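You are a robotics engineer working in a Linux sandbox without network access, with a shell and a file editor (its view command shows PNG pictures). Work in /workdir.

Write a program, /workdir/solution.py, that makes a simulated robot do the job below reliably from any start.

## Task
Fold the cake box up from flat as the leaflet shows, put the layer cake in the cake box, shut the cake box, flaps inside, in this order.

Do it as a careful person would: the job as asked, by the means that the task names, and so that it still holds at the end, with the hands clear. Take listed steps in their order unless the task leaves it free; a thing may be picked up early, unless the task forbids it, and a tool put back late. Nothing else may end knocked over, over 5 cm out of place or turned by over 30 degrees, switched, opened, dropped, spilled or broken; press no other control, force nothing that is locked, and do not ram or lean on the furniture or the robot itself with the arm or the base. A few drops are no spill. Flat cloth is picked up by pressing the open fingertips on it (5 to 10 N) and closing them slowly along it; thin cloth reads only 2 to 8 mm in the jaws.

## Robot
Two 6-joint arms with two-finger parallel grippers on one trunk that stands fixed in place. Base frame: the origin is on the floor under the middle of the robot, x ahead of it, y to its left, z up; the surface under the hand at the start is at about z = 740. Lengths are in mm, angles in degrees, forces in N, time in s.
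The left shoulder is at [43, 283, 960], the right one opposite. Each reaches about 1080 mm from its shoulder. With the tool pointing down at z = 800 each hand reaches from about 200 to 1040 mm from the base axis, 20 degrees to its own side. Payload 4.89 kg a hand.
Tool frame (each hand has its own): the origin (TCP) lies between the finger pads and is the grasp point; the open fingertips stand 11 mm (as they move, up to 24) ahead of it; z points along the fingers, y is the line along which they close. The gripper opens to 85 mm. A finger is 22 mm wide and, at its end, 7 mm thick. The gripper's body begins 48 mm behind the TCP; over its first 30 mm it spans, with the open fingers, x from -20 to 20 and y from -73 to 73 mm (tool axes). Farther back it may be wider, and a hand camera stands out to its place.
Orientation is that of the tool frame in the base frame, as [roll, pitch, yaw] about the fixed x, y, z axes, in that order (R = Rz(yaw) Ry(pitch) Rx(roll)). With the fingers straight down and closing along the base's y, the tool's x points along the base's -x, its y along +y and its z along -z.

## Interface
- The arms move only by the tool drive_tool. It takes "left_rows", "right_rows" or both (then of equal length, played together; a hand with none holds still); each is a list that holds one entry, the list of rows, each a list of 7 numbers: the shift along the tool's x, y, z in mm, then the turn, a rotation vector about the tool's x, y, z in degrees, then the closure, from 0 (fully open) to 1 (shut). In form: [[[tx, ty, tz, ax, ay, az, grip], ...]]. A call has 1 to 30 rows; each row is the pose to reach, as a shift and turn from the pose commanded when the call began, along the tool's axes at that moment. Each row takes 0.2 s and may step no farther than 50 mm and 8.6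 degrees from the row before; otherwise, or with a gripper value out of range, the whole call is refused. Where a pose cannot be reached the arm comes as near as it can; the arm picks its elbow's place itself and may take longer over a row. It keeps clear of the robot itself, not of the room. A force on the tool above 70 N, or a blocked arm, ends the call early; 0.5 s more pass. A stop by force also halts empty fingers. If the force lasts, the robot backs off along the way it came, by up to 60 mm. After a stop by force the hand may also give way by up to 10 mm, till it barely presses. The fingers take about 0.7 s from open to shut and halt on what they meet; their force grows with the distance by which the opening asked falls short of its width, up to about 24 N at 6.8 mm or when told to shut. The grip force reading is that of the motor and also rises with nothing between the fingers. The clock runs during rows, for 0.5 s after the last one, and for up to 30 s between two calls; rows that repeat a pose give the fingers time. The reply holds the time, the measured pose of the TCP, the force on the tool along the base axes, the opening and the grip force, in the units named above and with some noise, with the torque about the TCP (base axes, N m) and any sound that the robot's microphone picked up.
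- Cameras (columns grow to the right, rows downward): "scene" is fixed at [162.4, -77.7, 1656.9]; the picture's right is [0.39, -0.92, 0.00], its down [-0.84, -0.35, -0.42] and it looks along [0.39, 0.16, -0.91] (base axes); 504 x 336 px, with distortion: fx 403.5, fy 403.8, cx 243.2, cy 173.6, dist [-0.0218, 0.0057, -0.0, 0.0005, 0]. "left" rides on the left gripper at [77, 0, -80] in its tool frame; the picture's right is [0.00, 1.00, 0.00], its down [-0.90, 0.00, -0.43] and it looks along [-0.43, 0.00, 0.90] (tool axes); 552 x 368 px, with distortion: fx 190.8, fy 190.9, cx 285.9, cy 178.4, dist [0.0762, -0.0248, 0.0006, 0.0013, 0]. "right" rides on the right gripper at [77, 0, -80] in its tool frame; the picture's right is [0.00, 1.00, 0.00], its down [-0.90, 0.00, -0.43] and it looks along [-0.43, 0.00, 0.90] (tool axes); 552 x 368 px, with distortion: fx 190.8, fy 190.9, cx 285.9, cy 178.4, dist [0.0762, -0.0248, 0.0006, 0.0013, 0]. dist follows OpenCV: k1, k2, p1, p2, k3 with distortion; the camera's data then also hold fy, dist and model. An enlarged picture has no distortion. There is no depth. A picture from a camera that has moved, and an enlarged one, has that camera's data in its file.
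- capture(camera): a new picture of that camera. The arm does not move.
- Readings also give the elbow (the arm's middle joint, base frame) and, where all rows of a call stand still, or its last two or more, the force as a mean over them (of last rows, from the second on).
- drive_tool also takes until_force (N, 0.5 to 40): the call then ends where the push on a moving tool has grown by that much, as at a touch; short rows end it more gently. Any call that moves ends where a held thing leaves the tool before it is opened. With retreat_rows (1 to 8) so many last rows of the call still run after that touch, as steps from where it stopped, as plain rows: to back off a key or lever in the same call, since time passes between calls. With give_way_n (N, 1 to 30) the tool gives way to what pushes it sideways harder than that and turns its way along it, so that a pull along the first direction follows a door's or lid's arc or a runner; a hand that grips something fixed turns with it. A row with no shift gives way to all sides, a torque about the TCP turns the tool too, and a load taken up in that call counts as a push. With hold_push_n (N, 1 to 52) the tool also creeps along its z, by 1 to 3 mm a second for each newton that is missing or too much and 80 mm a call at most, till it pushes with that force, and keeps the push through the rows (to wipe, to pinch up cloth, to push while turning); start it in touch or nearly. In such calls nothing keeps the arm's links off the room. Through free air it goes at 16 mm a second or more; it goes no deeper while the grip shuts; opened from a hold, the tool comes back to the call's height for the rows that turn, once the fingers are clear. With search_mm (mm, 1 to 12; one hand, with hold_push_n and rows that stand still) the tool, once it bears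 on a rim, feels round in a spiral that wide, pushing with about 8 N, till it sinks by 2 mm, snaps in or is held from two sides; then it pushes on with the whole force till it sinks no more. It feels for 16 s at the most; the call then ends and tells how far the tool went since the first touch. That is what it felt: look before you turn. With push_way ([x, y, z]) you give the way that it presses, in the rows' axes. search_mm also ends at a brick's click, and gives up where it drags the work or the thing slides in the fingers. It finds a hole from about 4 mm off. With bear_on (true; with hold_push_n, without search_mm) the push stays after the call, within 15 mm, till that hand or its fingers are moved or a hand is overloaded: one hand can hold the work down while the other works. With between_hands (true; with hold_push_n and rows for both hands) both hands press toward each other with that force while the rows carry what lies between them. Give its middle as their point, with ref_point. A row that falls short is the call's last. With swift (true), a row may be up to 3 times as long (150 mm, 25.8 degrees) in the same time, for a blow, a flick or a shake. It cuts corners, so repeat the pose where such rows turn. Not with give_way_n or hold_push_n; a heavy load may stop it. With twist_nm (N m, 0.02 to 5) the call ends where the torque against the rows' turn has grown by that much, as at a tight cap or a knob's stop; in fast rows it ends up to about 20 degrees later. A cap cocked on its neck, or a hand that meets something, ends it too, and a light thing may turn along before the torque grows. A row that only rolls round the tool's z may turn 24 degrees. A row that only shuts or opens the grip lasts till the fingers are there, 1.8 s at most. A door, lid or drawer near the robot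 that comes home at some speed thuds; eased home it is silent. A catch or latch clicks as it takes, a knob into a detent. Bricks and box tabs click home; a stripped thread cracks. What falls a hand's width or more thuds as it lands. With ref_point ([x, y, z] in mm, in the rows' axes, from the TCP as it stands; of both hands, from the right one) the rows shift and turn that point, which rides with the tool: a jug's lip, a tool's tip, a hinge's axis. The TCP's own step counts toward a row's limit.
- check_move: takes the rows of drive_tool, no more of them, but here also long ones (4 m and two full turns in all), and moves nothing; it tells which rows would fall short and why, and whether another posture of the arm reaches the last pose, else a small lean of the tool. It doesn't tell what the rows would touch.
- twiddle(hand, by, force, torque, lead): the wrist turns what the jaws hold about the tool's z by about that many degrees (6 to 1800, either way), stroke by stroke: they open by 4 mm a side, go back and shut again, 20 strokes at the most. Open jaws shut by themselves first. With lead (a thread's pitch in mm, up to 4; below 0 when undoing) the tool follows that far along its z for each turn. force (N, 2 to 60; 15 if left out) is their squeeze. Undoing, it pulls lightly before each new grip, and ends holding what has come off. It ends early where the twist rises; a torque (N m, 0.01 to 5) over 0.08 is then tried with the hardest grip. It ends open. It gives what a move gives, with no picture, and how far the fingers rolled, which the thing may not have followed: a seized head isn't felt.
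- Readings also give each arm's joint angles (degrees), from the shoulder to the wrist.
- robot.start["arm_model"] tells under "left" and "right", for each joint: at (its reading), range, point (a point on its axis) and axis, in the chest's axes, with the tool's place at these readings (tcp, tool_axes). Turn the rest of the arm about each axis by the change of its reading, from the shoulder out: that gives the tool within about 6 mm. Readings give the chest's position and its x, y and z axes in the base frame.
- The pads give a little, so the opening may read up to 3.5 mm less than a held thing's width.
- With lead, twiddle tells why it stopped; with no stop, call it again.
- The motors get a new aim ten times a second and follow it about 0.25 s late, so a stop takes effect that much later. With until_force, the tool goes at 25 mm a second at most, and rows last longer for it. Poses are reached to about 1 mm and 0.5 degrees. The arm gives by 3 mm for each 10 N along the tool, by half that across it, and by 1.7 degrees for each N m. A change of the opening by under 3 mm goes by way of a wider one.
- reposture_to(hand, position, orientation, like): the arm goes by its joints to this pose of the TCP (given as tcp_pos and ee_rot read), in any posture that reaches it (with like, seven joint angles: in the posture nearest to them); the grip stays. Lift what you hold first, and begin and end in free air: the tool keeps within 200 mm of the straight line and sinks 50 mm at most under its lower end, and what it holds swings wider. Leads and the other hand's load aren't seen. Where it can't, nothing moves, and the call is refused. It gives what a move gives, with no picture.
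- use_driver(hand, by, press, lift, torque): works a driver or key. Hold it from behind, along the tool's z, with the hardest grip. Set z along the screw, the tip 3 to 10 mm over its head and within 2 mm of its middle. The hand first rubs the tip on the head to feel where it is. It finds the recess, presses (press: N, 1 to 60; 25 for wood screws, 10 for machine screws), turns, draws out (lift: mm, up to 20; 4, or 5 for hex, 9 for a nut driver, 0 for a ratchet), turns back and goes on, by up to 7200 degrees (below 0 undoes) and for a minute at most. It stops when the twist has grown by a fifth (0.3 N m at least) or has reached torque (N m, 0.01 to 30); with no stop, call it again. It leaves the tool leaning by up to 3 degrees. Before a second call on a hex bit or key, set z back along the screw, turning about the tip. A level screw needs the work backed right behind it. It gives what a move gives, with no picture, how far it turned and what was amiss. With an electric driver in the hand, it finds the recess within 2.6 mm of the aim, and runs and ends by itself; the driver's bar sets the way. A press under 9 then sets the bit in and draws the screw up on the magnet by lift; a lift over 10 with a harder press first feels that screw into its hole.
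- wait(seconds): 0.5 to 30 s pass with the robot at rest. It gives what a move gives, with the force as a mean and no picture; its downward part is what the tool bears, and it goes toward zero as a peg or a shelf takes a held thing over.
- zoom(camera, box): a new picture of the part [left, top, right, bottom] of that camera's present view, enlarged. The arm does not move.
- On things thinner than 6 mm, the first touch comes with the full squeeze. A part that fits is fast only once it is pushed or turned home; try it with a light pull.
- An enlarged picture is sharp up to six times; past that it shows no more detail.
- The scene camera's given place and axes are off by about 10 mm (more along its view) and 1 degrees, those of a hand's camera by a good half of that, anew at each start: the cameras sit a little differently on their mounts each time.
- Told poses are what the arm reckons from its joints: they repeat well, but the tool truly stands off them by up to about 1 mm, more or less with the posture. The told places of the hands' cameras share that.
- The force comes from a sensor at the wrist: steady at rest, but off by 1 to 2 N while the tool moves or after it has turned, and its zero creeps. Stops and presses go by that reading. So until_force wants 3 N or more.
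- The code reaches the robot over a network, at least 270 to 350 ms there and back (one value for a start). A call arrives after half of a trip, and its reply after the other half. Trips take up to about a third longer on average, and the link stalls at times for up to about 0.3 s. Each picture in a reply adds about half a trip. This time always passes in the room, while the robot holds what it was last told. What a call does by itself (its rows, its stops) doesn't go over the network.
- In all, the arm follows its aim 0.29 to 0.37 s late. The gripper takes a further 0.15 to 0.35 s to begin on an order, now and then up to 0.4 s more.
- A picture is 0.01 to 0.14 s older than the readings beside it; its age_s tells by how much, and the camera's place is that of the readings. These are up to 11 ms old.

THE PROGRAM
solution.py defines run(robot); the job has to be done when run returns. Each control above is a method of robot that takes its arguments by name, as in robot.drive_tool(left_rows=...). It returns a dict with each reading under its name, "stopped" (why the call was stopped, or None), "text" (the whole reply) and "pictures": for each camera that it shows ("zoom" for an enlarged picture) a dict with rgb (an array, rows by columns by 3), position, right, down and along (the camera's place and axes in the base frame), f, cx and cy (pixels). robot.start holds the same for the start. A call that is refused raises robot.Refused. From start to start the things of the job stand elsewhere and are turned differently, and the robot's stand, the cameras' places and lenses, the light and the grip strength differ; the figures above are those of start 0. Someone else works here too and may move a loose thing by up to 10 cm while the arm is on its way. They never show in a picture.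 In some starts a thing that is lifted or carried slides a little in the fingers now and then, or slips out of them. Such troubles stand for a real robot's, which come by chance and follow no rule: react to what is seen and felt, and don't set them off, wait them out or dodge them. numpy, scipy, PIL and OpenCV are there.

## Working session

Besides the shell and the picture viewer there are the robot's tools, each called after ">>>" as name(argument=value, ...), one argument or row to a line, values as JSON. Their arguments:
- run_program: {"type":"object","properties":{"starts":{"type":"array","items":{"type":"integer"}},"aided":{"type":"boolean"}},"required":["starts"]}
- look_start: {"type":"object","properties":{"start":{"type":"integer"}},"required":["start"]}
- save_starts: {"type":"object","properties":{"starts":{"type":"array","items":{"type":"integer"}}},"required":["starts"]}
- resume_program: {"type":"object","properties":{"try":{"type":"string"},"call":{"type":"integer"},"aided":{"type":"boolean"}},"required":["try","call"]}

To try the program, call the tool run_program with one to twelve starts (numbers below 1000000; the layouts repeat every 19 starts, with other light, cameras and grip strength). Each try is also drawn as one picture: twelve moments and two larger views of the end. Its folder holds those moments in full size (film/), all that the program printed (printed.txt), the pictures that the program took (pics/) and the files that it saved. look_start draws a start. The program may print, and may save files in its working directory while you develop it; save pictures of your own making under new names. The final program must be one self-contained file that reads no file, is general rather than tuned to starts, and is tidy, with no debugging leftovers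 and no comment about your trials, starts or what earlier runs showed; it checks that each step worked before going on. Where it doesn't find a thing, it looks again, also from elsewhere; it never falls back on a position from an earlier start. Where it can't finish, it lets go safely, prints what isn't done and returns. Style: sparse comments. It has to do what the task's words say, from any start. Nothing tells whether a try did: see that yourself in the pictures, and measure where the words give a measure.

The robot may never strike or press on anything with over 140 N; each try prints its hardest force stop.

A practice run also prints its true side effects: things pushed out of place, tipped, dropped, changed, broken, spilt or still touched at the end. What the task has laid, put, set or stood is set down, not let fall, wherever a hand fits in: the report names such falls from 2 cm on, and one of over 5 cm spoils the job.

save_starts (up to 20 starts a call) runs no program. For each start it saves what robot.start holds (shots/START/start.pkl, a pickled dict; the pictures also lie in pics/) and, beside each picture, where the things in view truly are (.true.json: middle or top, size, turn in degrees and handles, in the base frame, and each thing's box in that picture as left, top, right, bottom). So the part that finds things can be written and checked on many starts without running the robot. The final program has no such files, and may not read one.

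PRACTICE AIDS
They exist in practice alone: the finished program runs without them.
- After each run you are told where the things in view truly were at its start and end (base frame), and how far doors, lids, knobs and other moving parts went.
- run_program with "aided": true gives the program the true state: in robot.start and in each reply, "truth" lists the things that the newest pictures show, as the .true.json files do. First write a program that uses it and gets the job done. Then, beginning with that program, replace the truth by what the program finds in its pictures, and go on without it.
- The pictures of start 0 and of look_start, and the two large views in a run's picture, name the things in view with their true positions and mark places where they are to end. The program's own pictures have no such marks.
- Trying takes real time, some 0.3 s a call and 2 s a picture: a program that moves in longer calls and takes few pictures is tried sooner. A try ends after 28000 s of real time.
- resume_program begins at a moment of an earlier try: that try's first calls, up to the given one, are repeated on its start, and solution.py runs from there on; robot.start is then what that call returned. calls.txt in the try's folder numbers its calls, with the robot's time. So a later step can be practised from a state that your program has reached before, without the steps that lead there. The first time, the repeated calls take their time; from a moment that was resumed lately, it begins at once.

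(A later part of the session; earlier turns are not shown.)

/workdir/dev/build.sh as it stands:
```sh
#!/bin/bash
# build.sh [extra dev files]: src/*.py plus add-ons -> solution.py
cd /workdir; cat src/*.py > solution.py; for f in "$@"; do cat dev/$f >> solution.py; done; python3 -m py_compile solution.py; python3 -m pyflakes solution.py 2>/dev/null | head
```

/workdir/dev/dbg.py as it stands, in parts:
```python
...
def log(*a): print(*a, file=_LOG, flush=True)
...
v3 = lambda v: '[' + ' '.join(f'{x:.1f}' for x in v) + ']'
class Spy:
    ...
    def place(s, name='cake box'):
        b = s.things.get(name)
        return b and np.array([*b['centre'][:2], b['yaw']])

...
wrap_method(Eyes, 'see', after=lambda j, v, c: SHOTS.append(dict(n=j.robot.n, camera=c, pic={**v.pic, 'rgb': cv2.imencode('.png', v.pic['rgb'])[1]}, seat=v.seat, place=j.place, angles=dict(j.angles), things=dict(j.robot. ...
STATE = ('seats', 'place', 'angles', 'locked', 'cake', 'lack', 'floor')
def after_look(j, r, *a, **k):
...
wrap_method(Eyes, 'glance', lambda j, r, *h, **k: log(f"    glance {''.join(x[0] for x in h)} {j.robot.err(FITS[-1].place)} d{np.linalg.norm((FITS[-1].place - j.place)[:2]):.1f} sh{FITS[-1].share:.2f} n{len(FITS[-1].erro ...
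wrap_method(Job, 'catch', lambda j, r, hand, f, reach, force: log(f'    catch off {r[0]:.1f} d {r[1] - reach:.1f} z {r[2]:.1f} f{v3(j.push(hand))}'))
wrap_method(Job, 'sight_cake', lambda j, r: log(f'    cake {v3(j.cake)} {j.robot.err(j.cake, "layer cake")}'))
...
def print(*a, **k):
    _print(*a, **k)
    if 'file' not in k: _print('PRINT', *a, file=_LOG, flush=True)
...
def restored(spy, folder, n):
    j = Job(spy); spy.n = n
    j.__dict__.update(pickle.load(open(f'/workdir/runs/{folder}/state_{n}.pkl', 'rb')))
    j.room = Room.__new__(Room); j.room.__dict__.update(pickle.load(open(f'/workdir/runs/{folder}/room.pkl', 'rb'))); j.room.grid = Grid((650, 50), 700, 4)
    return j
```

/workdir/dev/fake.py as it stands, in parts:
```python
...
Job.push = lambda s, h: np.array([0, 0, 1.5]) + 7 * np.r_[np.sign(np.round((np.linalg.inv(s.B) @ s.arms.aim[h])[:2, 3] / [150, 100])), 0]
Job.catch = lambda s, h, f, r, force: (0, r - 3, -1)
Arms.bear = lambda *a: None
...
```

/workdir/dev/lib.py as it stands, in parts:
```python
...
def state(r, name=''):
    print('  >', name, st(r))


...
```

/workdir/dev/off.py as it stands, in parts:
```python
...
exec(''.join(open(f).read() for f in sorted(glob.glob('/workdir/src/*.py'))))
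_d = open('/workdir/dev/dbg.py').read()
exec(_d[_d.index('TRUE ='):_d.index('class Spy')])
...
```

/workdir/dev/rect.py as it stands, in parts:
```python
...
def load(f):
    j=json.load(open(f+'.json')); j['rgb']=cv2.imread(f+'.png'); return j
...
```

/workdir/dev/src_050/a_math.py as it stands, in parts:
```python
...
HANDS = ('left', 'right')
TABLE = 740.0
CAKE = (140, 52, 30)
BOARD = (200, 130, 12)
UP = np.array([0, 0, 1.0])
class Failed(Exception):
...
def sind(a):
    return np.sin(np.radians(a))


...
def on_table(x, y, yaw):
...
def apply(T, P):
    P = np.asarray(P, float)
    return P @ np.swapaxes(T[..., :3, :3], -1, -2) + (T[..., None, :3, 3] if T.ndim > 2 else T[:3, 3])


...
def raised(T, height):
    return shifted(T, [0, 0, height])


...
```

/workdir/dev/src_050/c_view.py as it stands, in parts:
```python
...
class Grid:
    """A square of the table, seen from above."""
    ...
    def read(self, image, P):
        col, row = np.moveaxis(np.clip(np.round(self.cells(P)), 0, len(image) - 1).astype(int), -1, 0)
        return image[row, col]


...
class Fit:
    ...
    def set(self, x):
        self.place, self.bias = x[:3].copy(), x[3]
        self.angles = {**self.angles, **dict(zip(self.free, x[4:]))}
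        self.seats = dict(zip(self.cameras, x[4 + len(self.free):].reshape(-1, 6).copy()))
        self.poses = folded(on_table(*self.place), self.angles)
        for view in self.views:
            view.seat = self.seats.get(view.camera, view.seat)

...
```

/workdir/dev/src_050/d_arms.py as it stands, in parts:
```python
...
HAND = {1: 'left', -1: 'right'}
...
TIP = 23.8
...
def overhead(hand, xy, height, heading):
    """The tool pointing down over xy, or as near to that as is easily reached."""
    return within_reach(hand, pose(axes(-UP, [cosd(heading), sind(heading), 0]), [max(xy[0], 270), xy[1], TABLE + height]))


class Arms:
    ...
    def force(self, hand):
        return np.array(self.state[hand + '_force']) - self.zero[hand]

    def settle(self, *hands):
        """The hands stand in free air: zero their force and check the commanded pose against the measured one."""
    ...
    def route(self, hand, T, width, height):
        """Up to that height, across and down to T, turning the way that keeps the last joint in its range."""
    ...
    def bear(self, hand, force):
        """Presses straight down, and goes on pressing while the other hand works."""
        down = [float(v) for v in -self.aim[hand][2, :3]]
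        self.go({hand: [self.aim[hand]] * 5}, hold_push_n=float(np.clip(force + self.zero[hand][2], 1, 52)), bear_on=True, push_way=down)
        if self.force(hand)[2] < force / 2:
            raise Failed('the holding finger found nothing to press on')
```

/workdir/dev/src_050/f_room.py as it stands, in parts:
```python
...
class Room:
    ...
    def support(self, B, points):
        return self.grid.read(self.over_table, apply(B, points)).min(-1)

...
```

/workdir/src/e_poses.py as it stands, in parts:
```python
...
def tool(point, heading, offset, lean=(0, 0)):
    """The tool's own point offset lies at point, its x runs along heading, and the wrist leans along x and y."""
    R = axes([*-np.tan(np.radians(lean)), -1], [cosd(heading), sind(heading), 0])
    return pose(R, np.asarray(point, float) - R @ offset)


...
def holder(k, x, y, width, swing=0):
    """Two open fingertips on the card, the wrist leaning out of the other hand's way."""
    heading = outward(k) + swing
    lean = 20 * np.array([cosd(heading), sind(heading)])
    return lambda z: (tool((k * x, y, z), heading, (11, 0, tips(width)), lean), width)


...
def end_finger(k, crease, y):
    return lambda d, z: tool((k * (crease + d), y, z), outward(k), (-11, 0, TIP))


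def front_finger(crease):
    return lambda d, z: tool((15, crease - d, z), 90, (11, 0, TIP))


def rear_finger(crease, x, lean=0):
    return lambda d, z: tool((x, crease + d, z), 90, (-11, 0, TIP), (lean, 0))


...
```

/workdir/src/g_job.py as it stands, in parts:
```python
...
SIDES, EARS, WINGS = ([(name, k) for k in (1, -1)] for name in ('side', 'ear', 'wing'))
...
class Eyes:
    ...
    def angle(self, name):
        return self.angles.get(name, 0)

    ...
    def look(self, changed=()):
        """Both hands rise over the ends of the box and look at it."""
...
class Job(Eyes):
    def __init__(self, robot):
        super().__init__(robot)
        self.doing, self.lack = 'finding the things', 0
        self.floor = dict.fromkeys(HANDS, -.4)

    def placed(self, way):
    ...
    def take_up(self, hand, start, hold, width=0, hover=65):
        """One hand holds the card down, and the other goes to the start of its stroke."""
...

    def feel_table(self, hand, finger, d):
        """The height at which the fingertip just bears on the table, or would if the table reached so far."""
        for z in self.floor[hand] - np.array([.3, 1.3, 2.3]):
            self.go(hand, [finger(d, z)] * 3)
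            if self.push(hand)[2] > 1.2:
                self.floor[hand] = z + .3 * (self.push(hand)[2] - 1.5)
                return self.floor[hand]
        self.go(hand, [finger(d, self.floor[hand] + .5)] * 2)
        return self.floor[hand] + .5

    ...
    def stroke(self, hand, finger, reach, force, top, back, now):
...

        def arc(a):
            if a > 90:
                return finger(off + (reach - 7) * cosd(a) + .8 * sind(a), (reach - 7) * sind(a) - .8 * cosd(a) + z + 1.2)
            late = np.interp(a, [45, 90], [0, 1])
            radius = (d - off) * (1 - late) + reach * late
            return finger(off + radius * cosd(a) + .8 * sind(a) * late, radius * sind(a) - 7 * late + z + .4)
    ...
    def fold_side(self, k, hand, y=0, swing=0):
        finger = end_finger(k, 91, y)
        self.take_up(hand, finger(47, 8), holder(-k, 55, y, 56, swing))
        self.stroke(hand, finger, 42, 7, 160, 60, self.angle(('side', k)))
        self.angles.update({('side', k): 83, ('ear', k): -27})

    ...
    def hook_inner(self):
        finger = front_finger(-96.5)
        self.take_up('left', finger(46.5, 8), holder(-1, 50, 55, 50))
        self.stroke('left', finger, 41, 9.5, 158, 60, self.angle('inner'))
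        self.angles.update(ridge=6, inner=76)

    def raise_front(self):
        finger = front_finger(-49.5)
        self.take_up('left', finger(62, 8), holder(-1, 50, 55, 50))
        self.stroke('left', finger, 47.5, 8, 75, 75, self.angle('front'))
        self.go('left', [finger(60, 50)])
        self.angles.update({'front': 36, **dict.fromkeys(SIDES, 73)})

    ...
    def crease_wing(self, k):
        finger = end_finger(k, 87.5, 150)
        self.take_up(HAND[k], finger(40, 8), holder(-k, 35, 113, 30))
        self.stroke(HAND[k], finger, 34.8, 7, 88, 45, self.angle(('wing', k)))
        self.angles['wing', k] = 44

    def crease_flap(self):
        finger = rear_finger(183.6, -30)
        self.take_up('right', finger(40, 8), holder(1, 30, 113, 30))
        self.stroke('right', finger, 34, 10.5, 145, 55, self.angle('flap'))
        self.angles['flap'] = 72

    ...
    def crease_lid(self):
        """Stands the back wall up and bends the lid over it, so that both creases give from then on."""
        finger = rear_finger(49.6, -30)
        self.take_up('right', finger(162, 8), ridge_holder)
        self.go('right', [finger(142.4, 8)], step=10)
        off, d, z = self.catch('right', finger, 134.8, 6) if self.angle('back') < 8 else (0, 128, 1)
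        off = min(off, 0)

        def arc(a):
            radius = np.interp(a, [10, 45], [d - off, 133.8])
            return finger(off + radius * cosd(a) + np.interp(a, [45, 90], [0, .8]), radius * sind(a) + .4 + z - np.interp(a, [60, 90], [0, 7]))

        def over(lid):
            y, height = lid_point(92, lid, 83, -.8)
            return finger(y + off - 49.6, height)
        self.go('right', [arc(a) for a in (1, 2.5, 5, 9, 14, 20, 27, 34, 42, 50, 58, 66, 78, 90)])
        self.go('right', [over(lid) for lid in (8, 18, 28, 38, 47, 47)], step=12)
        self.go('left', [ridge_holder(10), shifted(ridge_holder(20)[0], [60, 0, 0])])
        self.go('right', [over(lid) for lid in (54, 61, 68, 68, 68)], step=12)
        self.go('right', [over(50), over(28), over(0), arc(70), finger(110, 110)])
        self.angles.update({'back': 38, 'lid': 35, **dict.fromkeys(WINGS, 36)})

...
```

>>> resume_program(
  try="052_start47",
  call=7,
)

```text
start 47: the program ran to its end; ended at 369 s after 219 calls; force stops 28, the hardest at 70 N; side effects: cake box is still touched; cake box back is still touched; picture: runs/054_start47/film.png
truly, at the start (base frame, mm): cake box middle [369.0, 84.0, 741.0], turned -12.0 degrees; layer cake middle [384.0, -264.0, 767.0], turned -54.0 degrees; cake box inside top [369.0, 85.0, 742.0], turned -12.0 degrees; box leaflet middle [659.0, 187.0, 873.0], turned -92.0 degrees; cake box right lid wing middle [499.0, 199.0, 741.0], turned to 0.0 degrees (shut 90.0, open 0.0); cake board middle [384.0, -264.0, 746.0], turned -58.0 degrees; cake box lid flap middle [411.0, 280.0, 741.0], turned to 0.0 degrees (shut 90.0, open 0.0); cake box lid middle [398.0, 218.0, 741.0], turned to 0.0 degrees (shut 90.0, open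 0.0); cake box back wall middle [384.0, 153.0, 741.0], turned to 0.0 degrees (shut 90.0, open 0.0); cake box right side middle [478.0, 60.0, 741.0], turned to -0.0 degrees (shut 90.0, open 0.0); cake box left lid wing middle [298.0, 243.0, 741.0], turned to 0.0 degrees (shut 90.0, open 0.0); cake box right front ear middle [462.0, -13.0, 741.0], turned to -0.0 degrees (shut 90.0, open 0.0); cake box front wall middle [354.0, 15.0, 741.0], turned to -0.0 degrees (shut 90.0, open 0.0); cake box left side middle [259.0, 108.0, 741.0], turned to -0.0 degrees (shut 90.0, open 0.0); cake box wall top middle [349.0, -8.0, 741.0], turned to -0.0 degrees (shut 90.0, open 0.0); cake box inner wall middle [344.0, -31.0, 741.0], turned to -0.0 degrees (shut 90.0, open 0.0)
truly, at the end (base frame, mm): cake box middle [375.0, 80.0, 741.0], turned -12.0 degrees; layer cake middle [384.0, -264.0, 767.0], turned -54.0 degrees; cake box inside top [375.0, 81.0, 742.0], turned -12.0 degrees; cake box left side middle [266.0, 104.0, 741.0], turned to 0.2 degrees (shut 90.0, open 0.0); cake box right side middle [485.0, 56.0, 741.0], turned to 0.2 degrees (shut 90.0, open 0.0); cake box back wall middle [390.0, 149.0, 741.0], turned to 0.1 degrees (shut 90.0, open 0.0); cake box left front ear middle [250.0, 32.0, 741.0], turned to 0.1 degrees (shut 90.0, open 0.0); cake box right lid wing middle [506.0, 195.0, 741.0], turned to 0.2 degrees (shut 90.0, open 0.0); cake box lid middle [405.0, 215.0, 741.0], turned to 0.0 degrees (shut 90.0, open 0.0); cake box right front ear middle [468.0, -16.0, 741.0], turned to -0.0 degrees (shut 90.0, open 0.0); cake box front wall middle [360.0, 11.0, 741.0], turned to 0.0 degrees (shut 90.0, open 0.0); cake box left lid wing middle [305.0, 239.0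, 741.0], turned to 0.0 degrees (shut 90.0, open 0.0); cake box wall top middle [355.0, -12.0, 741.0], turned to -0.0 degrees (shut 90.0, open 0.0); cake box lid flap middle [418.0, 276.0, 741.0], turned to -0.0 degrees (shut 90.0, open 0.0); cake box inner wall middle [350.0, -34.0, 741.0], turned to -0.0 degrees (shut 90.0, open 0.0); box leaflet middle [659.0, 187.0, 873.0], turned -92.0 degrees
truly, parts that move: cake box right lid wing turns from 90 (shut) to 0 (open) degrees: 0 at the start, 0 to 0.2 on the way, 0.2 at the end; cake box lid flap turns from 90 (shut) to 0 (open) degrees: 0 at the start, 0 to 0 on the way, -0 at the end; cake box lid turns from 90 (shut) to 0 (open) degrees: 0 at the start, -0.1 to 0 on the way, 0 at the end; cake box back wall turns from 90 (shut) to 0 (open) degrees: 0 at the start, 0 to 0.3 on the way, 0.1 at the end; cake box right side turns from 90 (shut) to 0 (open) degrees: -0 at the start, -0 to 0.2 on the way, 0.2 at the end; cake box left lid wing turns from 90 (shut) to 0 (open) degrees: 0 at the start, 0 to 0 on the way, 0 at the end; cake box right front ear turns from 90 (shut) to 0 (open) degrees: -0 at the start, -0 to -0 on the way, -0 at the end; cake box front wall turns from 90 (shut) to 0 (open) degrees: -0 at the start, -0 to -0 on the way, 0 at the end
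```

```bash
cd /workdir; grep -v "stop:" runs/054_start47/log.txt | cut -c1-220
```

```text
    glance lr  d0.8 sh0.98 n408
free -0.7 STOP(55.3,-0.1) (48.8,0.2|-0,3.5) (56.2,0.1|-0,2.7) STOP(52.8,0.4) (56.4,0.3|-0,1.3) (48.6,0.1|0,2.4) (56.4,0.2|-1,1.0) STOP(52.2,0.2)
free -0.7 (55.7,0.1|0,3.9) (49.0,-0.1|-0,3.8) (56.4,0.2|-1,3.0) STOP(52.4,0.2) (56.8,-0.1|1,4.7) STOP(51.0,0.3) (56.7,0.1|0,0.8) (49.7,0.2|1,3.7)
free -1.5 STOP(56.8,0.3) STOP(48.6,0.2) (56.7,0.2|1,4.0) STOP(52.7,0.4) (56.3,0.1|1,3.6) STOP(49.6,0.0) (56.6,0.0|2,5.1) STOP(51.6,0.8)
free -1.5 STOP(55.8,0.1) (49.3,0.0|1,4.9) STOP(56.4,0.0) (48.9,0.0|2,5.9) (56.7,0.1|1,5.1) STOP(53.5,0.5) STOP(56.2,0.3) (48.7,0.2|1,5.8)
free -0.2 (55.9,0.2|1,4.1) STOP(52.4,0.8) (55.9,-0.1|-1,2.4) STOP(51.2,0.3) (56.0,0.2|-0,0.9) (49.0,0.2|0,0.9) (56.2,0.2|-1,1.4) (49.0,0.2|-0,1.0)
edge 4 -0.7 (47.5,0.3|-0,1.4) STOP(43.4,0.2) (47.6,0.3|0,0.4) (39.7,0.2|0,2.3) (47.3,0.1|-1,0.9) STOP(40.8,1.9) (47.5,0.3|-0,0.2) (39.5,0.1|1,1.4)
edge 4 -1.5 (47.2,-0.0|1,3.0) (40.4,-0.1|2,5.2) (47.4,0.1|1,4.3) STOP(43.2,0.1) STOP(47.3,0.0) STOP(40.8,0.2) STOP(47.2,1.0) STOP(41.4,0.3)
edge 4 -0.2 (47.3,0.0|2,4.9) (40.3,0.4|-0,0.9) (47.3,0.3|1,1.5) (40.0,0.4|0,0.4) (47.3,0.0|1,0.5) (39.8,0.5|0,0.7) (47.1,0.2|1,0.2) (39.8,0.6|1,0.8)
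edge 1.5 -0.7 (47.5,0.0|1,2.0) STOP(42.8,0.2) (47.6,0.2|-0,1.7) (40.1,0.1|0,2.8) (47.3,0.2|-0,2.7) STOP(44.7,0.0) (47.0,0.3|1,0.8) (40.2,0.2|-0,0.7)
edge 1.5 -1.5 STOP(47.7,0.2) (40.5,0.1|4,6.5) STOP(46.4,0.4) (41.5,0.0|3,5.6) STOP(48.1,1.5) (40.9,0.2|-0,3.2) (48.8,0.0|1,5.1) (41.0,0.0|-0,4.4)
edge 1.5 -0.2 (48.5,0.8|-1,0.8) (41.0,0.4|0,0.4) (48.0,0.2|-1,2.4) (40.6,0.5|0,0.5) (48.0,0.2|-0,1.2) (41.0,0.6|0,0.2) (48.1,0.8|-1,0.6) (40.9,0.5|-0,0.8)
end #228 t369 
```

```bash
cd /workdir; cat > dev/r.py <<'EOF'
def resume(spy):
    j = restored(spy, '052_start47', 9)
    A = j.arms
    A.go({'right': A.route('right', overhead('right', (500, -400), 315, 180), 85, 315)})
    def go(way, **k):
        try:
            A.go({'left': way}, **k)
            return f"{A.force('left')[2]:.0f}"
        except Failed as e:
            A.go({'left': [raised(way[0], 9)]}); A.settle('left')
            return 'STOP'
    for xy, heading, lean, width in (((212, 118), 168, (0, 0), 0), ((212, 118), 168, (2, 0), 0), ((212, 118), 168, (5, 0), 0), ((212, 118), 168, (0, 3), 0), ((212, 118), 168, (0, 0), 4),
                                     ((212, 118), 120, (0, 0), 0), ((290, -60), 168, (0, 0), 0), ((560, 0), 168, (0, 0), 0), ((300, 370), 168, (0, 0), 0), ((520, 380), 168, (0, 0), 0)):
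        F = on_table(*xy, heading - 180)
        f = lambda d, z: F @ tool((d, 0, z), 180, (-11, 0, TIP), lean)
        A.go({'left': A.route('left', f(0, 8), width, 100)}); A.go({'left': [f(0, 8)]}); A.settle('left')
        out = []
        for i in range(5):
            go([f(0, 8)])
            out += [go([f(0, -1.3)] * 3), go([f(7, -1.3)] * 3, step=4)]
        log(xy, heading, lean, width, *out, A.state['left_joint angles'])
EOF
dev/build.sh dbg.py r.py
```

```text
(no output)
```

>>> resume_program(
  try="052_start47",
  call=7,
)

```text
start 47: the program ran to its end; ended at 238 s after 139 calls; force stops 1, the hardest at 70 N; side effects: none; picture: runs/055_start47/film.png
truly, at the start (base frame, mm): cake box middle [369.0, 84.0, 741.0], turned -12.0 degrees; layer cake middle [384.0, -264.0, 767.0], turned -54.0 degrees; cake box inside top [369.0, 85.0, 742.0], turned -12.0 degrees; box leaflet middle [659.0, 187.0, 873.0], turned -92.0 degrees; cake box right lid wing middle [499.0, 199.0, 741.0], turned to 0.0 degrees (shut 90.0, open 0.0); cake board middle [384.0, -264.0, 746.0], turned -58.0 degrees; cake box lid flap middle [411.0, 280.0, 741.0], turned to 0.0 degrees (shut 90.0, open 0.0); cake box lid middle [398.0, 218.0, 741.0], turned to 0.0 degrees (shut 90.0, open 0.0); cake box back wall middle [384.0, 153.0, 741.0], turned to 0.0 degrees (shut 90.0, open 0.0); cake box right side middle [478.0, 60.0, 741.0], turned to -0.0 degrees (shut 90.0, open 0.0); cake box left lid wing middle [298.0, 243.0, 741.0], turned to 0.0 degrees (shut 90.0, open 0.0); cake box right front ear middle [462.0, -13.0, 741.0], turned to -0.0 degrees (shut 90.0, open 0.0); cake box front wall middle [354.0, 15.0, 741.0], turned to -0.0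 degrees (shut 90.0, open 0.0); cake box left side middle [259.0, 108.0, 741.0], turned to -0.0 degrees (shut 90.0, open 0.0); cake box wall top middle [349.0, -8.0, 741.0], turned to -0.0 degrees (shut 90.0, open 0.0); cake box inner wall middle [344.0, -31.0, 741.0], turned to -0.0 degrees (shut 90.0, open 0.0)
truly, at the end (base frame, mm): cake box middle [369.0, 84.0, 741.0], turned -12.0 degrees; layer cake middle [384.0, -264.0, 767.0], turned -54.0 degrees; cake box inside top [369.0, 85.0, 742.0], turned -12.0 degrees; cake box left lid wing middle [298.0, 243.0, 741.0], turned to 0.0 degrees (shut 90.0, open 0.0); cake box lid flap middle [411.0, 280.0, 741.0], turned to 0.0 degrees (shut 90.0, open 0.0); cake box lid middle [398.0, 218.0, 741.0], turned to 0.0 degrees (shut 90.0, open 0.0); cake box back wall middle [384.0, 153.0, 741.0], turned to 0.0 degrees (shut 90.0, open 0.0); cake box right lid wing middle [499.0, 199.0, 741.0], turned to 0.0 degrees (shut 90.0, open 0.0); cake box left side middle [259.0, 108.0, 741.0], turned to -0.0 degrees (shut 90.0, open 0.0); cake box left front ear middle [244.0, 35.0, 741.0], turned to -0.0 degrees (shut 90.0, open 0.0); cake box right side middle [478.0, 60.0, 741.0], turned to -0.0 degrees (shut 90.0, open 0.0); cake box front wall middle [354.0, 15.0, 741.0], turned to -0.0 degrees (shut 90.0, open 0.0); cake board middle [384.0, -264.0, 746.0], turned -58.0 degrees; cake box wall top middle [349.0, -8.0, 741.0], turned to -0.0 degrees (shut 90.0, open 0.0); box leaflet middle [665.0, 188.0, 873.0], turned -90.0 degrees; cake box inner wall middle [344.0, -31.0, 741.0], turned to -0.0 degrees (shut 90.0, open 0.0)
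truly, parts that move: cake box right lid wing turns from 90 (shut) to 0 (open) degrees: 0 at the start, 0 to 0 on the way, 0 at the end; cake box lid flap turns from 90 (shut) to 0 (open) degrees: 0 at the start, 0 to 0 on the way, 0 at the end; cake box lid turns from 90 (shut) to 0 (open) degrees: 0 at the start, 0 to 0 on the way, 0 at the end; cake box back wall turns from 90 (shut) to 0 (open) degrees: 0 at the start, 0 to 0 on the way, 0 at the end; cake box right side turns from 90 (shut) to 0 (open) degrees: -0 at the start, -0 to -0 on the way, -0 at the end; cake box left lid wing turns from 90 (shut) to 0 (open) degrees: 0 at the start, 0 to 0 on the way, 0 at the end; cake box right front ear turns from 90 (shut) to 0 (open) degrees: -0 at the start, -0 to -0 on the way, -0 at the end; cake box front wall turns from 90 (shut) to 0 (open) degrees: -0 at the start, -0 to -0 on the way, -0 at the end
~~~~~~~~~~~~~~~~~~~~~~~~~~~~~~~~~~~^^^^^
  File "solution.py", line 1438, in resume
    A.go({'left': A.route('left', f(0, 8), width, 100)}); A.go({'left': [f(0, 8)]}); A.settle('left')
    ~~~~^^^^^^^^^^^^^^^^^^^^^^^^^^^^^^^^^^^^^^^^^^^^^^^^
  File "solution.py", line 527, in go
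    raise Failed(why) if why else OutOfReach('a pose was out of reach')
<run_path>.OutOfReach: a pose was out of reach
```

```bash
cd /workdir; grep -v "stop:" runs/055_start47/log.txt | cut -c1-220
```

```text
(212, 118) 168 (0, 0) 0 -0 -2 -0 -1 -1 -1 -0 -0 -0 0 [40.3, 11.3, 0.0, 150.0, 161.2, 90.1, 28.3]
(212, 118) 168 (2, 0) 0 -1 -0 -1 1 0 -1 1 0 -0 0 [39.8, 11.3, 0.0, 149.0, 158.5, 89.4, 27.7]
(212, 118) 168 (5, 0) 0 1 -0 1 -0 -0 0 1 0 1 0 [38.4, 11.1, 0.0, 147.4, 153.9, 87.8, 26.3]
(212, 118) 168 (0, 3) 0 0 1 -0 1 -1 -1 -0 1 0 0 [38.0, 11.1, 0.0, 152.0, 164.6, 87.4, 26.3]
(212, 118) 168 (0, 0) 4 0 -0 1 1 0 0 -0 0 -0 1 [40.2, 11.4, 0.0, 150.1, 161.3, 89.8, 28.4]
(212, 118) 120 (0, 0) 0 1 1 0 2 1 1 1 0 1 2 [39.9, 11.5, 0.0, 150.4, 161.7, 90.1, -20.0]
(290, -60) 168 (0, 0) 0 6 6 5 6 6 6 6 7 5 6 [50.0, 28.0, 0.0, 119.1, 147.1, 89.9, 37.8]
(560, 0) 168 (0, 0) 0 STOP 6 6 7 6 7 5 6 6 7 [28.3, 38.8, 0.0, 97.9, 136.7, 90.0, 16.6]
      #148 drive_tool: left hand out of reach, approached as far as the arm can: row 17 (row 17: the arm would meet the robot's body; short by 7.0 mm and 0.0 degrees)
Traceback (most recent call last):
  File "solution.py", line 1410, in run
    (resume if 'resume' in globals() else _run)(spy)
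    ~~~~~~~~~~~~~~~~~~~~~~~~~~~~~~~~~~~~~~~~~~~^^^^^
  File "solution.py", line 1438, in resume
    A.go({'left': A.route('left', f(0, 8), width, 100)}); A.go({'left': [f(0, 8)]}); A.settle('left')
    ~~~~^^^^^^^^^^^^^^^^^^^^^^^^^^^^^^^^^^^^^^^^^^^^^^^^
  File "solution.py", line 527, in go
    raise Failed(why) if why else OutOfReach('a pose was out of reach')
<run_path>.OutOfReach: a pose was out of reach

end #148 t238 
```

```bash
cd /workdir; cat > dev/t8.py <<'EOF'
import sys, glob, re, pickle
exec(''.join(open(f).read() for f in sorted(glob.glob('/workdir/src/[a-f]*.py'))))
spots = {'fold_side [1': (147, 0), 'fold_side [-1': (-147, 0), 'hook_inner': (15, -152), 'raise_front': (15, -112), 'crease_wing [1': (137, 150), 'crease_wing [-1': (-137, 150), 'crease_flap': (-30, 232), 'crease_lid': (-30, 198)}
rows = []
for d in sorted(glob.glob('/workdir/runs/0[45][0-29]_start*')):
    try: room = pickle.load(open(d + '/room.pkl', 'rb'))
    except Exception: continue
    g = Grid((650, 50), 700, 4); place = spot = None
    for l in open(d + '/log.txt'):
        m = re.match(r'(?:survey|  look) #\d+ t\d+ \[(.*?)\]', l)
        if m: place = [float(x) for x in m.group(1).split()]
        for k, v in spots.items():
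            if l.startswith(k): spot, name = v, k
        if 'catch off' in l or 'catch FAILED' in l:
            P = apply(on_table(*place), [*spot, 0])
            rows.append((float(g.read(room['over_table'], P)), d[14:], name, P[:2].round(), 'STOP' if 'limit' in l else 'miss' if 'FAILED' in l else ' '.join(l.split()[1:])))
rows.sort(key=lambda r: r[0])
seen = set()
for r in rows:
    key = (r[1], r[2], r[4][:4])
    if (r[0] < 62 or r[4] in ('STOP', 'miss')) and key not in seen: print(f'{r[0]:.0f}', *r[1:]); seen.add(key)
print(len(rows))
EOF
python3 dev/t8.py
```

```text
-91 049_start15 crease_wing [1 [538. 215.] off 0.5 d -3.0 z 0.8 f[8.2 -0.2 -0.6]
-82 052_start51 crease_wing [1 [656. 321.] off -0.4 d -3.8 z 2.2 f[8.9 -0.1 0.6]
-80 050_start13 crease_wing [1 [646. 319.] off 0.3 d -3.0 z 1.5 f[8.9 2.0 0.7]
-80 052_start51 crease_wing [1 [657. 321.] miss
-62 052_start48 crease_flap [268.  42.] off -0.5 d -4.7 z -0.0 f[-1.9 11.9 -0.3]
-62 052_start52 crease_flap [216.  45.] off -4.1 d -8.3 z -0.2 f[-3.1 11.0 0.1]
-54 050_start13 crease_flap [537. 170.] off -2.7 d -7.4 z -0.7 f[-3.8 10.9 0.9]
-30 049_start18 crease_flap [294. 186.] off -4.3 d -9.4 z 0.5 f[-1.3 10.5 0.8]
-30 050_start18 crease_flap [295. 187.] off -2.9 d -7.3 z 0.6 f[-0.3 11.0 1.9]
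-26 049_start15 fold_side [1 [674. 257.] off 1.2 d -2.2 z 0.4 f[7.0 1.2 0.9]
-26 052_start52 crease_lid [254.  45.] off -0.8 d -3.4 z -0.2 f[-1.1 6.0 0.2]
-22 052_start48 crease_lid [305.  42.] off 1.5 d -2.2 z -0.0 f[-3.6 9.6 0.5]
-10 050_start4 crease_wing [1 [313. 139.] off -0.0 d -2.2 z -0.9 f[7.5 0.8 4.0]
-7 050_start13 fold_side [1 [716. 284.] off 0.5 d -3.1 z 0.3 f[8.4 0.2 0.1]
-7 052_start51 fold_side [1 [720. 279.] off -0.7 d -4.3 z 0.3 f[8.1 0.7 2.2]
-6 050_start4 crease_flap [316. -47.] off -0.0 d -3.8 z -0.5 f[-1.2 10.9 5.3]
-6 052_start55 crease_flap [223. -28.] off 1.0 d -3.0 z -0.2 f[-2.3 12.2 5.9]
-2 049_start9 fold_side [-1 [226. 115.] off 0.5 d -2.2 z 0.1 f[-7.4 -1.0 1.8]
-2 050_start8 crease_flap [225.  44.] off 0.8 d -3.3 z -0.5 f[-0.8 10.9 4.1]
-2 052_start40 crease_flap [279. -26.] off 0.9 d -3.4 z -0.2 f[-0.7 11.9 5.7]
-2 052_start47 fold_side [-1 [226. 115.] off -0.1 d -4.1 z 3.3 f[-8.6 0.3 -0.2]
2 052_start54 crease_flap [283. -31.] STOP
2 052_start54 crease_flap [283. -30.] off 0.6 d -3.0 z 0.2 f[-2.9 12.1 5.5]
6 049_start4 crease_flap [332. -27.] off -2.7 d -6.5 z -0.4 f[0.3 10.5 4.9]
6 050_start18 crease_lid [331. 184.] off -0.9 d -4.0 z -0.9 f[-0.4 9.3 3.9]
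6 052_start40 crease_wing [1 [285. 160.] STOP
6 052_start40 crease_wing [1 [286. 160.] off -0.5 d -2.2 z 0.2 f[9.3 -0.2 3.1]
7 049_start15 crease_flap [502.  33.] off -2.2 d -6.3 z -0.6 f[-2.1 12.4 5.1]
10 049_start0 crease_flap [285.  45.] off -0.2 d -3.9 z -0.1 f[-0.5 10.7 5.4]
10 049_start9 crease_flap [237. -46.] off 0.1 d -4.1 z 0.1 f[-3.1 11.1 3.2]
10 052_start38 crease_flap [286.  45.] off -1.2 d -4.9 z -0.1 f[-1.0 12.1 5.6]
10 052_start41 crease_flap [286.  72.] off 0.0 d -4.8 z -0.6 f[-1.8 10.9 4.8]
10 052_start49 crease_flap [ 236. -101.] off -0.4 d -4.8 z -0.4 f[-1.2 13.5 7.4]
14 049_start4 crease_wing [1 [337. 159.] off 0.2 d -2.2 z -0.3 f[7.7 0.3 1.9]
18 049_start7 crease_flap [245.  98.] off -2.6 d -5.4 z -1.1 f[-1.9 10.5 3.8]
18 050_start7 crease_flap [246.  99.] off -0.9 d -5.2 z 0.1 f[-1.6 11.0 3.8]
18 052_start48 crease_wing [1 [346. 210.] off -0.5 d -3.9 z -0.2 f[7.6 0.2 1.2]
18 052_start49 crease_wing [1 [244.  85.] off -0.1 d -3.0 z -0.6 f[7.0 1.4 4.3]
18 052_start50 crease_flap [244.  -7.] off -1.3 d -5.5 z -0.2 f[-1.6 12.2 4.4]
18 052_start52 crease_wing [-1 [298. -61.] off 0.9 d -2.2 z -0.7 f[-9.7 -0.4 4.7]
18 052_start54 crease_wing [1 [296. 155.] STOP
18 052_start55 crease_wing [1 [244. 157.] off -1.5 d -4.7 z 0.1 f[9.4 -0.6 2.4]
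20 049_start15 fold_side [-1 [666. 182.] off 0.0 d -2.2 z -0.1 f[-8.5 -0.5 3.5]
22 049_start1 crease_flap [249. 195.] off -1.3 d -6.0 z -0.6 f[-0.8 10.7 2.3]
22 050_start1 crease_flap [250. 192.] off -0.7 d -5.1 z -0.3 f[-1.5 10.6 3.8]
22 052_start48 crease_wing [-1 [350. -64.] off 1.4 d -2.2 z -0.5 f[-13.9 1.8 3.6]
22 052_start52 crease_wing [1 [297. 212.] off 0.4 d -2.2 z -0.4 f[8.8 1.7 4.4]
22 052_start54 crease_wing [1 [297. 155.] off 0.2 d -2.2 z -0.5 f[7.4 0.9 3.9]
26 050_start4 crease_lid [348. -31.] off -0.3 d -2.2 z -0.3 f[0.3 8.9 4.0]
29 049_start15 crease_lid [541.  48.] off 1.5 d -2.2 z -0.6 f[-0.5 10.2 4.3]
30 049_start9 crease_wing [1 [257. 139.] off 1.1 d -2.2 z 0.0 f[9.9 1.1 3.5]
30 050_start6 fold_side [-1 [306. 156.] off -1.5 d -5.1 z -0.5 f[-8.8 -1.0 4.7]
30 052_start55 crease_lid [258. -17.] off 0.6 d -2.2 z -0.5 f[0.8 8.9 4.7]
34 050_start8 crease_lid [262.  44.] off 1.4 d -2.2 z -0.7 f[-1.1 8.2 4.2]
34 052_start40 crease_lid [313. -12.] off 0.8 d -2.2 z 0.2 f[-1.8 7.8 1.6]
38 052_start50 crease_wing [1 [262. 177.] off 0.3 d -3.0 z -0.8 f[8.8 2.6 5.8]
38 052_start54 crease_lid [317. -18.] off 0.7 d -2.2 z -0.8 f[0.6 6.6 3.5]
42 049_start18 crease_wing [-1 [364.  71.] off -0.2 d -2.2 z -0.0 f[-7.1 0.8 3.2]
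42 049_start4 crease_lid [366. -10.] off -1.6 d -4.4 z -0.8 f[0.0 9.1 4.7]
42 049_start9 crease_lid [271. -35.] off -0.0 d -3.0 z -1.3 f[-1.0 8.3 3.9]
42 050_start18 crease_wing [-1 [366.  73.] off 0.4 d -2.2 z 0.1 f[-8.2 -0.5 3.4]
42 050_start5 crease_flap [320. 233.] off 0.7 d -3.8 z -1.9 f[-2.8 10.7 4.6]
42 052_start49 crease_lid [270. -87.] off 0.2 d -2.2 z -0.3 f[-2.0 7.1 3.5]
46 049_start0 crease_wing [1 [321. 227.] off 0.8 d -2.2 z 0.6 f[10.9 -0.8 1.4]
46 049_start0 crease_lid [321.  54.] off 2.0 d -2.2 z -1.0 f[-2.6 13.0 5.8]
46 052_start38 crease_wing [1 [322. 227.] off 1.2 d -2.2 z -0.9 f[9.4 1.0 3.7]
46 052_start38 crease_lid [321.  54.] off -0.3 d -2.2 z -0.3 f[0.3 6.3 3.6]
46 052_start41 crease_lid [323.  71.] off 0.5 d -2.2 z -0.0 f[-0.1 8.2 3.7]
50 052_start49 fold_side [1 [280. 180.] off -0.3 d -3.7 z -0.2 f[7.0 -0.6 3.5]
54 049_start4 fold_side [1 [377. 148.] off -1.5 d -5.2 z -0.5 f[7.8 -0.8 4.4]
54 049_start7 crease_lid [281.  92.] off 2.0 d -2.2 z -1.0 f[-1.7 12.2 4.0]
54 050_start4 fold_side [1 [377. 148.] off -0.9 d -4.2 z -0.9 f[8.1 -0.5 4.1]
54 050_start7 crease_lid [282.  92.] off -0.4 d -4.2 z -1.0 f[-1.1 8.0 3.3]
54 052_start50 crease_lid [279.   4.] off -0.8 d -3.0 z 0.0 f[-0.6 7.0 1.8]
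58 049_start1 crease_lid [286. 188.] off -0.6 d -2.2 z -0.3 f[-0.4 6.5 2.8]
58 049_start18 crease_lid [384. 184.] off -2.2 d -3.8 z -1.2 f[1.0 6.0 2.8]
58 050_start1 crease_lid [286. 185.] off 0.1 d -3.0 z -1.4 f[-0.5 8.9 3.1]
58 052_start48 fold_side [-1 [385. 224.] off 0.0 d -3.0 z -0.8 f[-10.3 0.8 4.0]
78 052_start47 fold_side [1 [307. 155.] miss
169 049_start13 fold_side [1 [665. -21.] miss
213
```

```bash
cd /workdir; cat > dev/r.py <<'EOF'
def resume(spy):
    j = restored(spy, '052_start47', 9)
    A = j.arms
    A.go({'right': A.route('right', overhead('right', (500, -400), 315, 180), 85, 315)})
    def go(way, **k):
        try:
            j.go('left', way, **k)
            return f"{A.force('left')[2]:.0f}"
        except Failed as e:
            j.go('left', [raised(way[0], 9)]); A.settle('left')
            return 'STOP'
    for lean, heading, d0 in (((0, 0), 180, 56), ((2, 0), 180, 56), ((5, 0), 180, 56), ((0, 3), 180, 56), ((3, 3), 180, 56), ((2, 0), 180, 52), ((2, 0), 180, 60), ((0, 0), 180, 52), ((10, 0), 180, 56)):
        f = lambda d, z: tool((-91 - d, 0, z), heading, (-11, 0, TIP), lean)
        A.go({'left': A.route('left', j.B @ f(d0, 8), 0, 40)}); j.go('left', [f(d0, 8)]); A.settle('left')
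        out = []
        for i in range(6):
            go([f(d0, 8)])
            out += [go([f(d0, -1.3)] * 3), go([f(d0 - 7, -1.3)] * 3, step=4)]
        log(lean, d0, *out)
EOF
dev/build.sh dbg.py r.py
```

```text
(no output)
```

>>> resume_program(
  try="052_start47",
  call=7,
)

```text
start 47: the program ran to its end; ended at 343 s after 219 calls; force stops 38, the hardest at 70 N; side effects: none; picture: runs/056_start47/film.png
truly, at the start (base frame, mm): cake box middle [369.0, 84.0, 741.0], turned -12.0 degrees; layer cake middle [384.0, -264.0, 767.0], turned -54.0 degrees; cake box inside top [369.0, 85.0, 742.0], turned -12.0 degrees; box leaflet middle [659.0, 187.0, 873.0], turned -92.0 degrees; cake box right lid wing middle [499.0, 199.0, 741.0], turned to 0.0 degrees (shut 90.0, open 0.0); cake board middle [384.0, -264.0, 746.0], turned -58.0 degrees; cake box lid flap middle [411.0, 280.0, 741.0], turned to 0.0 degrees (shut 90.0, open 0.0); cake box lid middle [398.0, 218.0, 741.0], turned to 0.0 degrees (shut 90.0, open 0.0); cake box back wall middle [384.0, 153.0, 741.0], turned to 0.0 degrees (shut 90.0, open 0.0); cake box right side middle [478.0, 60.0, 741.0], turned to -0.0 degrees (shut 90.0, open 0.0); cake box left lid wing middle [298.0, 243.0, 741.0], turned to 0.0 degrees (shut 90.0, open 0.0); cake box right front ear middle [462.0, -13.0, 741.0], turned to -0.0 degrees (shut 90.0, open 0.0); cake box front wall middle [354.0, 15.0, 741.0], turned to -0.0 degrees (shut 90.0, open 0.0); cake box left side middle [259.0, 108.0, 741.0], turned to -0.0 degrees (shut 90.0, open 0.0); cake box wall top middle [349.0, -8.0, 741.0], turned to -0.0 degrees (shut 90.0, open 0.0); cake box inner wall middle [344.0, -31.0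, 741.0], turned to -0.0 degrees (shut 90.0, open 0.0)
truly, at the end (base frame, mm): cake box middle [369.0, 84.0, 741.0], turned -12.0 degrees; layer cake middle [384.0, -264.0, 767.0], turned -54.0 degrees; cake box inside top [369.0, 85.0, 742.0], turned -12.0 degrees; cake box left side middle [259.0, 108.0, 741.0], turned to -0.0 degrees (shut 90.0, open 0.0); cake box left front ear middle [244.0, 35.0, 741.0], turned to -0.0 degrees (shut 90.0, open 0.0); cake box left lid wing middle [298.0, 243.0, 741.0], turned to 0.0 degrees (shut 90.0, open 0.0); cake box back wall middle [384.0, 153.0, 741.0], turned to 0.0 degrees (shut 90.0, open 0.0); cake box front wall middle [354.0, 15.0, 741.0], turned to -0.0 degrees (shut 90.0, open 0.0); cake box wall top middle [349.0, -8.0, 741.0], turned to -0.0 degrees (shut 90.0, open 0.0); cake box inner wall middle [344.0, -31.0, 741.0], turned to -0.0 degrees (shut 90.0, open 0.0); cake box lid middle [398.0, 218.0, 741.0], turned to 0.0 degrees (shut 90.0, open 0.0); cake box lid flap middle [411.0, 280.0, 741.0], turned to 0.0 degrees (shut 90.0, open 0.0); cake box right side middle [478.0, 60.0, 741.0], turned to -0.0 degrees (shut 90.0, open 0.0); cake box right front ear middle [462.0, -13.0, 741.0], turned to -0.0 degrees (shut 90.0, open 0.0); cake box right lid wing middle [499.0, 199.0, 741.0], turned to 0.0 degrees (shut 90.0, open 0.0); cake board middle [384.0, -264.0, 746.0], turned -58.0 degrees
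truly, parts that move: cake box right lid wing turns from 90 (shut) to 0 (open) degrees: 0 at the start, 0 to 0 on the way, 0 at the end; cake box lid flap turns from 90 (shut) to 0 (open) degrees: 0 at the start, 0 to 0 on the way, 0 at the end; cake box lid turns from 90 (shut) to 0 (open) degrees: 0 at the start, 0 to 0 on the way, 0 at the end; cake box back wall turns from 90 (shut) to 0 (open) degrees: 0 at the start, 0 to 0 on the way, 0 at the end; cake box right side turns from 90 (shut) to 0 (open) degrees: -0 at the start, -0 to -0 on the way, -0 at the end; cake box left lid wing turns from 90 (shut) to 0 (open) degrees: 0 at the start, 0 to 0 on the way, 0 at the end; cake box right front ear turns from 90 (shut) to 0 (open) degrees: -0 at the start, -0 to -0 on the way, -0 at the end; cake box front wall turns from 90 (shut) to 0 (open) degrees: -0 at the start, -0 to -0 on the way, -0 at the end
```

```bash
cd /workdir; grep -v "stop:" runs/056_start47/log.txt | cut -c1-220
```

```text
(0, 0) 56 5 STOP 2 3 4 5 STOP STOP 5 STOP 8 STOP
(2, 0) 56 STOP 7 STOP STOP STOP 5 STOP 3 8 STOP 8 8
(5, 0) 56 STOP 3 5 STOP 2 STOP 4 6 11 STOP STOP 6
(0, 3) 56 6 STOP 4 STOP 5 4 5 4 5 5 4 6
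(3, 3) 56 4 7 4 4 4 4 4 7 4 STOP 4 6
(2, 0) 52 STOP STOP 4 4 4 STOP 8 STOP 5 8 STOP STOP
(2, 0) 60 8 STOP 0 STOP 5 STOP 5 5 STOP 3 1 0
(0, 0) 52 2 STOP STOP 6 4 STOP 7 STOP STOP 6 STOP 7
(10, 0) 56 5 7 4 STOP STOP 6 6 6 6 STOP 5 5
end #228 t342 
```

```bash
cd /workdir; python3 - <<'EOF'
p='src/g_job.py'; s=open(p).read()
old=s[s.index("    def feel_table(self"):s.index("        def arc(a):\n            if a > 90:")]
new='''    def tip_height(self, hand):
        return apply(self.arms.place(hand), [0, 0, TIP])[2] - TABLE

    def feel_edge(self, hand, finger, reach):
        """Feels the card's top and takes the fingertip out past its edge. Returns the height at which to slide back in:
        bearing lightly on the table, or just clear of it where the fingertip could trip on the table's rim."""
        for z in (.3, -1, -2.3):
            self.go(hand, [finger(reach - 25, z)] * 3)
            if self.push(hand)[2] > 1.5:
                break
        inland = self.room.support(self.B, [finger(reach, 0)[:3, 3]])
        z = self.tip_height(hand) - np.interp(inland, [-35, -25, 30, 40], [2.4, CARD - .2, CARD - .2, CARD + .5])
        self.go(hand, [finger(reach - 25, 6), finger(reach + 5, 6), *[finger(reach + 5, z + 1.5)] * 2], step=15)
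        return z - (self.tip_height(hand) - z - 1.5)

    def catch(self, hand, finger, reach, force, z):
        """Slides the fingertip in till it bears on the card's edge.
        Returns by how much the edge lay farther out than expected, and the distance aimed at."""
        out, d = (finger(1, 0) - finger(0, 0))[:3, 3], reach - 2.2
        way = [finger(reach + 5, z)] * 2
        for _ in range(7):
            self.go(hand, way + [finger(d, z)] * 3, step=4)
            way, push = [], self.push(hand) @ out
            if push > force:
                edge = (np.linalg.inv(self.B) @ self.arms.place(hand) - finger(0, 0))[:3, 3] @ out
                return np.clip(edge - reach + .5, -5, 2), d
            d -= np.clip(.3 * (force + 1.5 - push), .8, 2.2)
        raise Failed("the finger did not catch the card's edge")

    def lift_panel(self, hand, name, finger, hold, reach, force, top, back):
        """Folds a panel that has a free edge."""
        if self.angle(name) < 12:
            self.take_up(hand, finger(reach - 25, 8), hold)
            z = self.feel_edge(hand, finger, reach)
            self.stroke(hand, finger, reach, *self.catch(hand, finger, reach, force, z), z, top, back)
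        else:
            self.take_up(hand, finger(reach + 5, 8), hold)
            self.stroke(hand, finger, reach, 0, reach - 3, 1, top, back)

    def stroke(self, hand, finger, reach, off, d, z, top, back):
        """Leads a panel by its edge round its crease to top, and eases it back."""
'''
s=s.replace(old,new)
s=s.replace('''        finger = end_finger(k, 91, y)
        self.take_up(hand, finger(47, 8), holder(-k, 55, y, 56, swing))
        self.stroke(hand, finger, 42, 7, 160, 60, self.angle(('side', k)))
''','''        self.lift_panel(hand, ('side', k), end_finger(k, 91, y), holder(-k, 55, y, 56, swing), 42, 7, 160, 60)
''')
s=s.replace('''        finger = front_finger(-96.5)
        self.take_up('left', finger(46.5, 8), holder(-1, 50, 55, 50))
        self.stroke('left', finger, 41, 9.5, 158, 60, self.angle('inner'))
''','''        self.lift_panel('left', 'inner', front_finger(-96.5), holder(-1, 50, 55, 50), 41, 9.5, 158, 60)
''')
s=s.replace('''        self.stroke('left', finger, 47.5, 8, 75, 75, self.angle('front'))
''','''        caught = self.catch('left', finger, 47.5, 8, 1) if self.angle('front') < 12 else (0, 44.5)
        self.stroke('left', finger, 47.5, *caught, 1, 75, 75)
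''')
s=s.replace('''        finger = end_finger(k, 87.5, 150)
        self.take_up(HAND[k], finger(40, 8), holder(-k, 35, 113, 30))
        self.stroke(HAND[k], finger, 34.8, 7, 88, 45, self.angle(('wing', k)))
''','''        self.lift_panel(HAND[k], ('wing', k), end_finger(k, 87.5, 150), holder(-k, 35, 113, 30), 34.8, 7, 88, 45)
''')
s=s.replace('''        finger = rear_finger(183.6, -30)
        self.take_up('right', finger(40, 8), holder(1, 30, 113, 30))
        self.stroke('right', finger, 34, 10.5, 145, 55, self.angle('flap'))
''','''        self.lift_panel('right', 'flap', rear_finger(183.6, -30), holder(1, 30, 113, 30), 34, 10.5, 145, 55)
''')
s=s.replace("""        off, d, z = self.catch('right', finger, 134.8, 6) if self.angle('back') < 8 else (0, 128, 1)
""","""        off, d = self.catch('right', finger, 134.8, 6, 1) if self.angle('back') < 8 else (0, 128)
""")
s=s.replace("radius * sind(a) + .4 + z - np.interp(a, [60, 90], [0, 7]))","radius * sind(a) + 1.2 - np.interp(a, [60, 90], [0, 7.5]))")
s=s.replace("        self.floor = dict.fromkeys(HANDS, -.4)\n","")
open(p,'w').write(s)
p='src/a_math.py'; s=open(p).read()
s=s.replace("TABLE = 740.0\n","TABLE = 740.0\nCARD = 1.5\n")
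open(p,'w').write(s)
p='dev/dbg.py'; s=open(p).read()
s=s.replace("lambda j, r, hand, f, reach, force: log(f'    catch off {r[0]:.1f} d {r[1] - reach:.1f} z {r[2]:.1f} f{v3(j.push(hand))}')","lambda j, r, hand, f, reach, force, z: log(f'    catch off {r[0]:.1f} d {r[1] - reach:.1f} z {z:.1f} at {j.tip_height(hand):.1f} in {j.room.support(j.B, [f(reach, 0)[:3, 3]]):.0f} f{v3(j.push(hand))}')")
s=s.replace(", 'lack', 'floor')",", 'lack')")
open(p,'w').write(s)
p='dev/fake.py'; s=open(p).read()
s=s.replace("lambda s, h, f, r, force: (0, r - 3, -1)","lambda s, h, f, r, force, z: (0, r - 3)")
open(p,'w').write(s)
EOF
cat > dev/r.py <<'EOF'
def resume(spy):
    j = restored(spy, '052_start47', 9)
    finger, hold = end_finger(-1, 91, 0), holder(1, 55, 0, 56, 0)
    j.take_up('left', finger(17, 8), hold)
    out = []
    for y in (0, 75, 0, 75):
        f = end_finger(-1, 91, y)
        j.go('left', [f(5, 8)])
        for z in (.3, -1, -2.3):
            j.go('left', [f(5, z)] * 3); out.append(f"{y}:{z}:{j.tip_height('left'):.2f}/{j.push('left')[2]:.1f}")
        j.go('left', [f(5, 8)])
    log(*out)
    for i in range(10):
        try:
            j.go('left', [finger(17, 8)]); j.arms.settle('left')
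            z = j.feel_edge('left', finger, 42)
            off, d = j.catch('left', finger, 42, 7, z)
            if i == 9: j.stroke('left', finger, 42, off, d, z, 160, 60); break
            j.go('left', [finger(47, z + .5), finger(47, 8)])
        except Failed as e:
            j.go('left', [finger(50, 8)]); j.arms.settle('left'); j.arms.bear('right', 25)
    j.look(SIDES)
EOF
dev/build.sh dbg.py r.py
```

```text
(no output)
```

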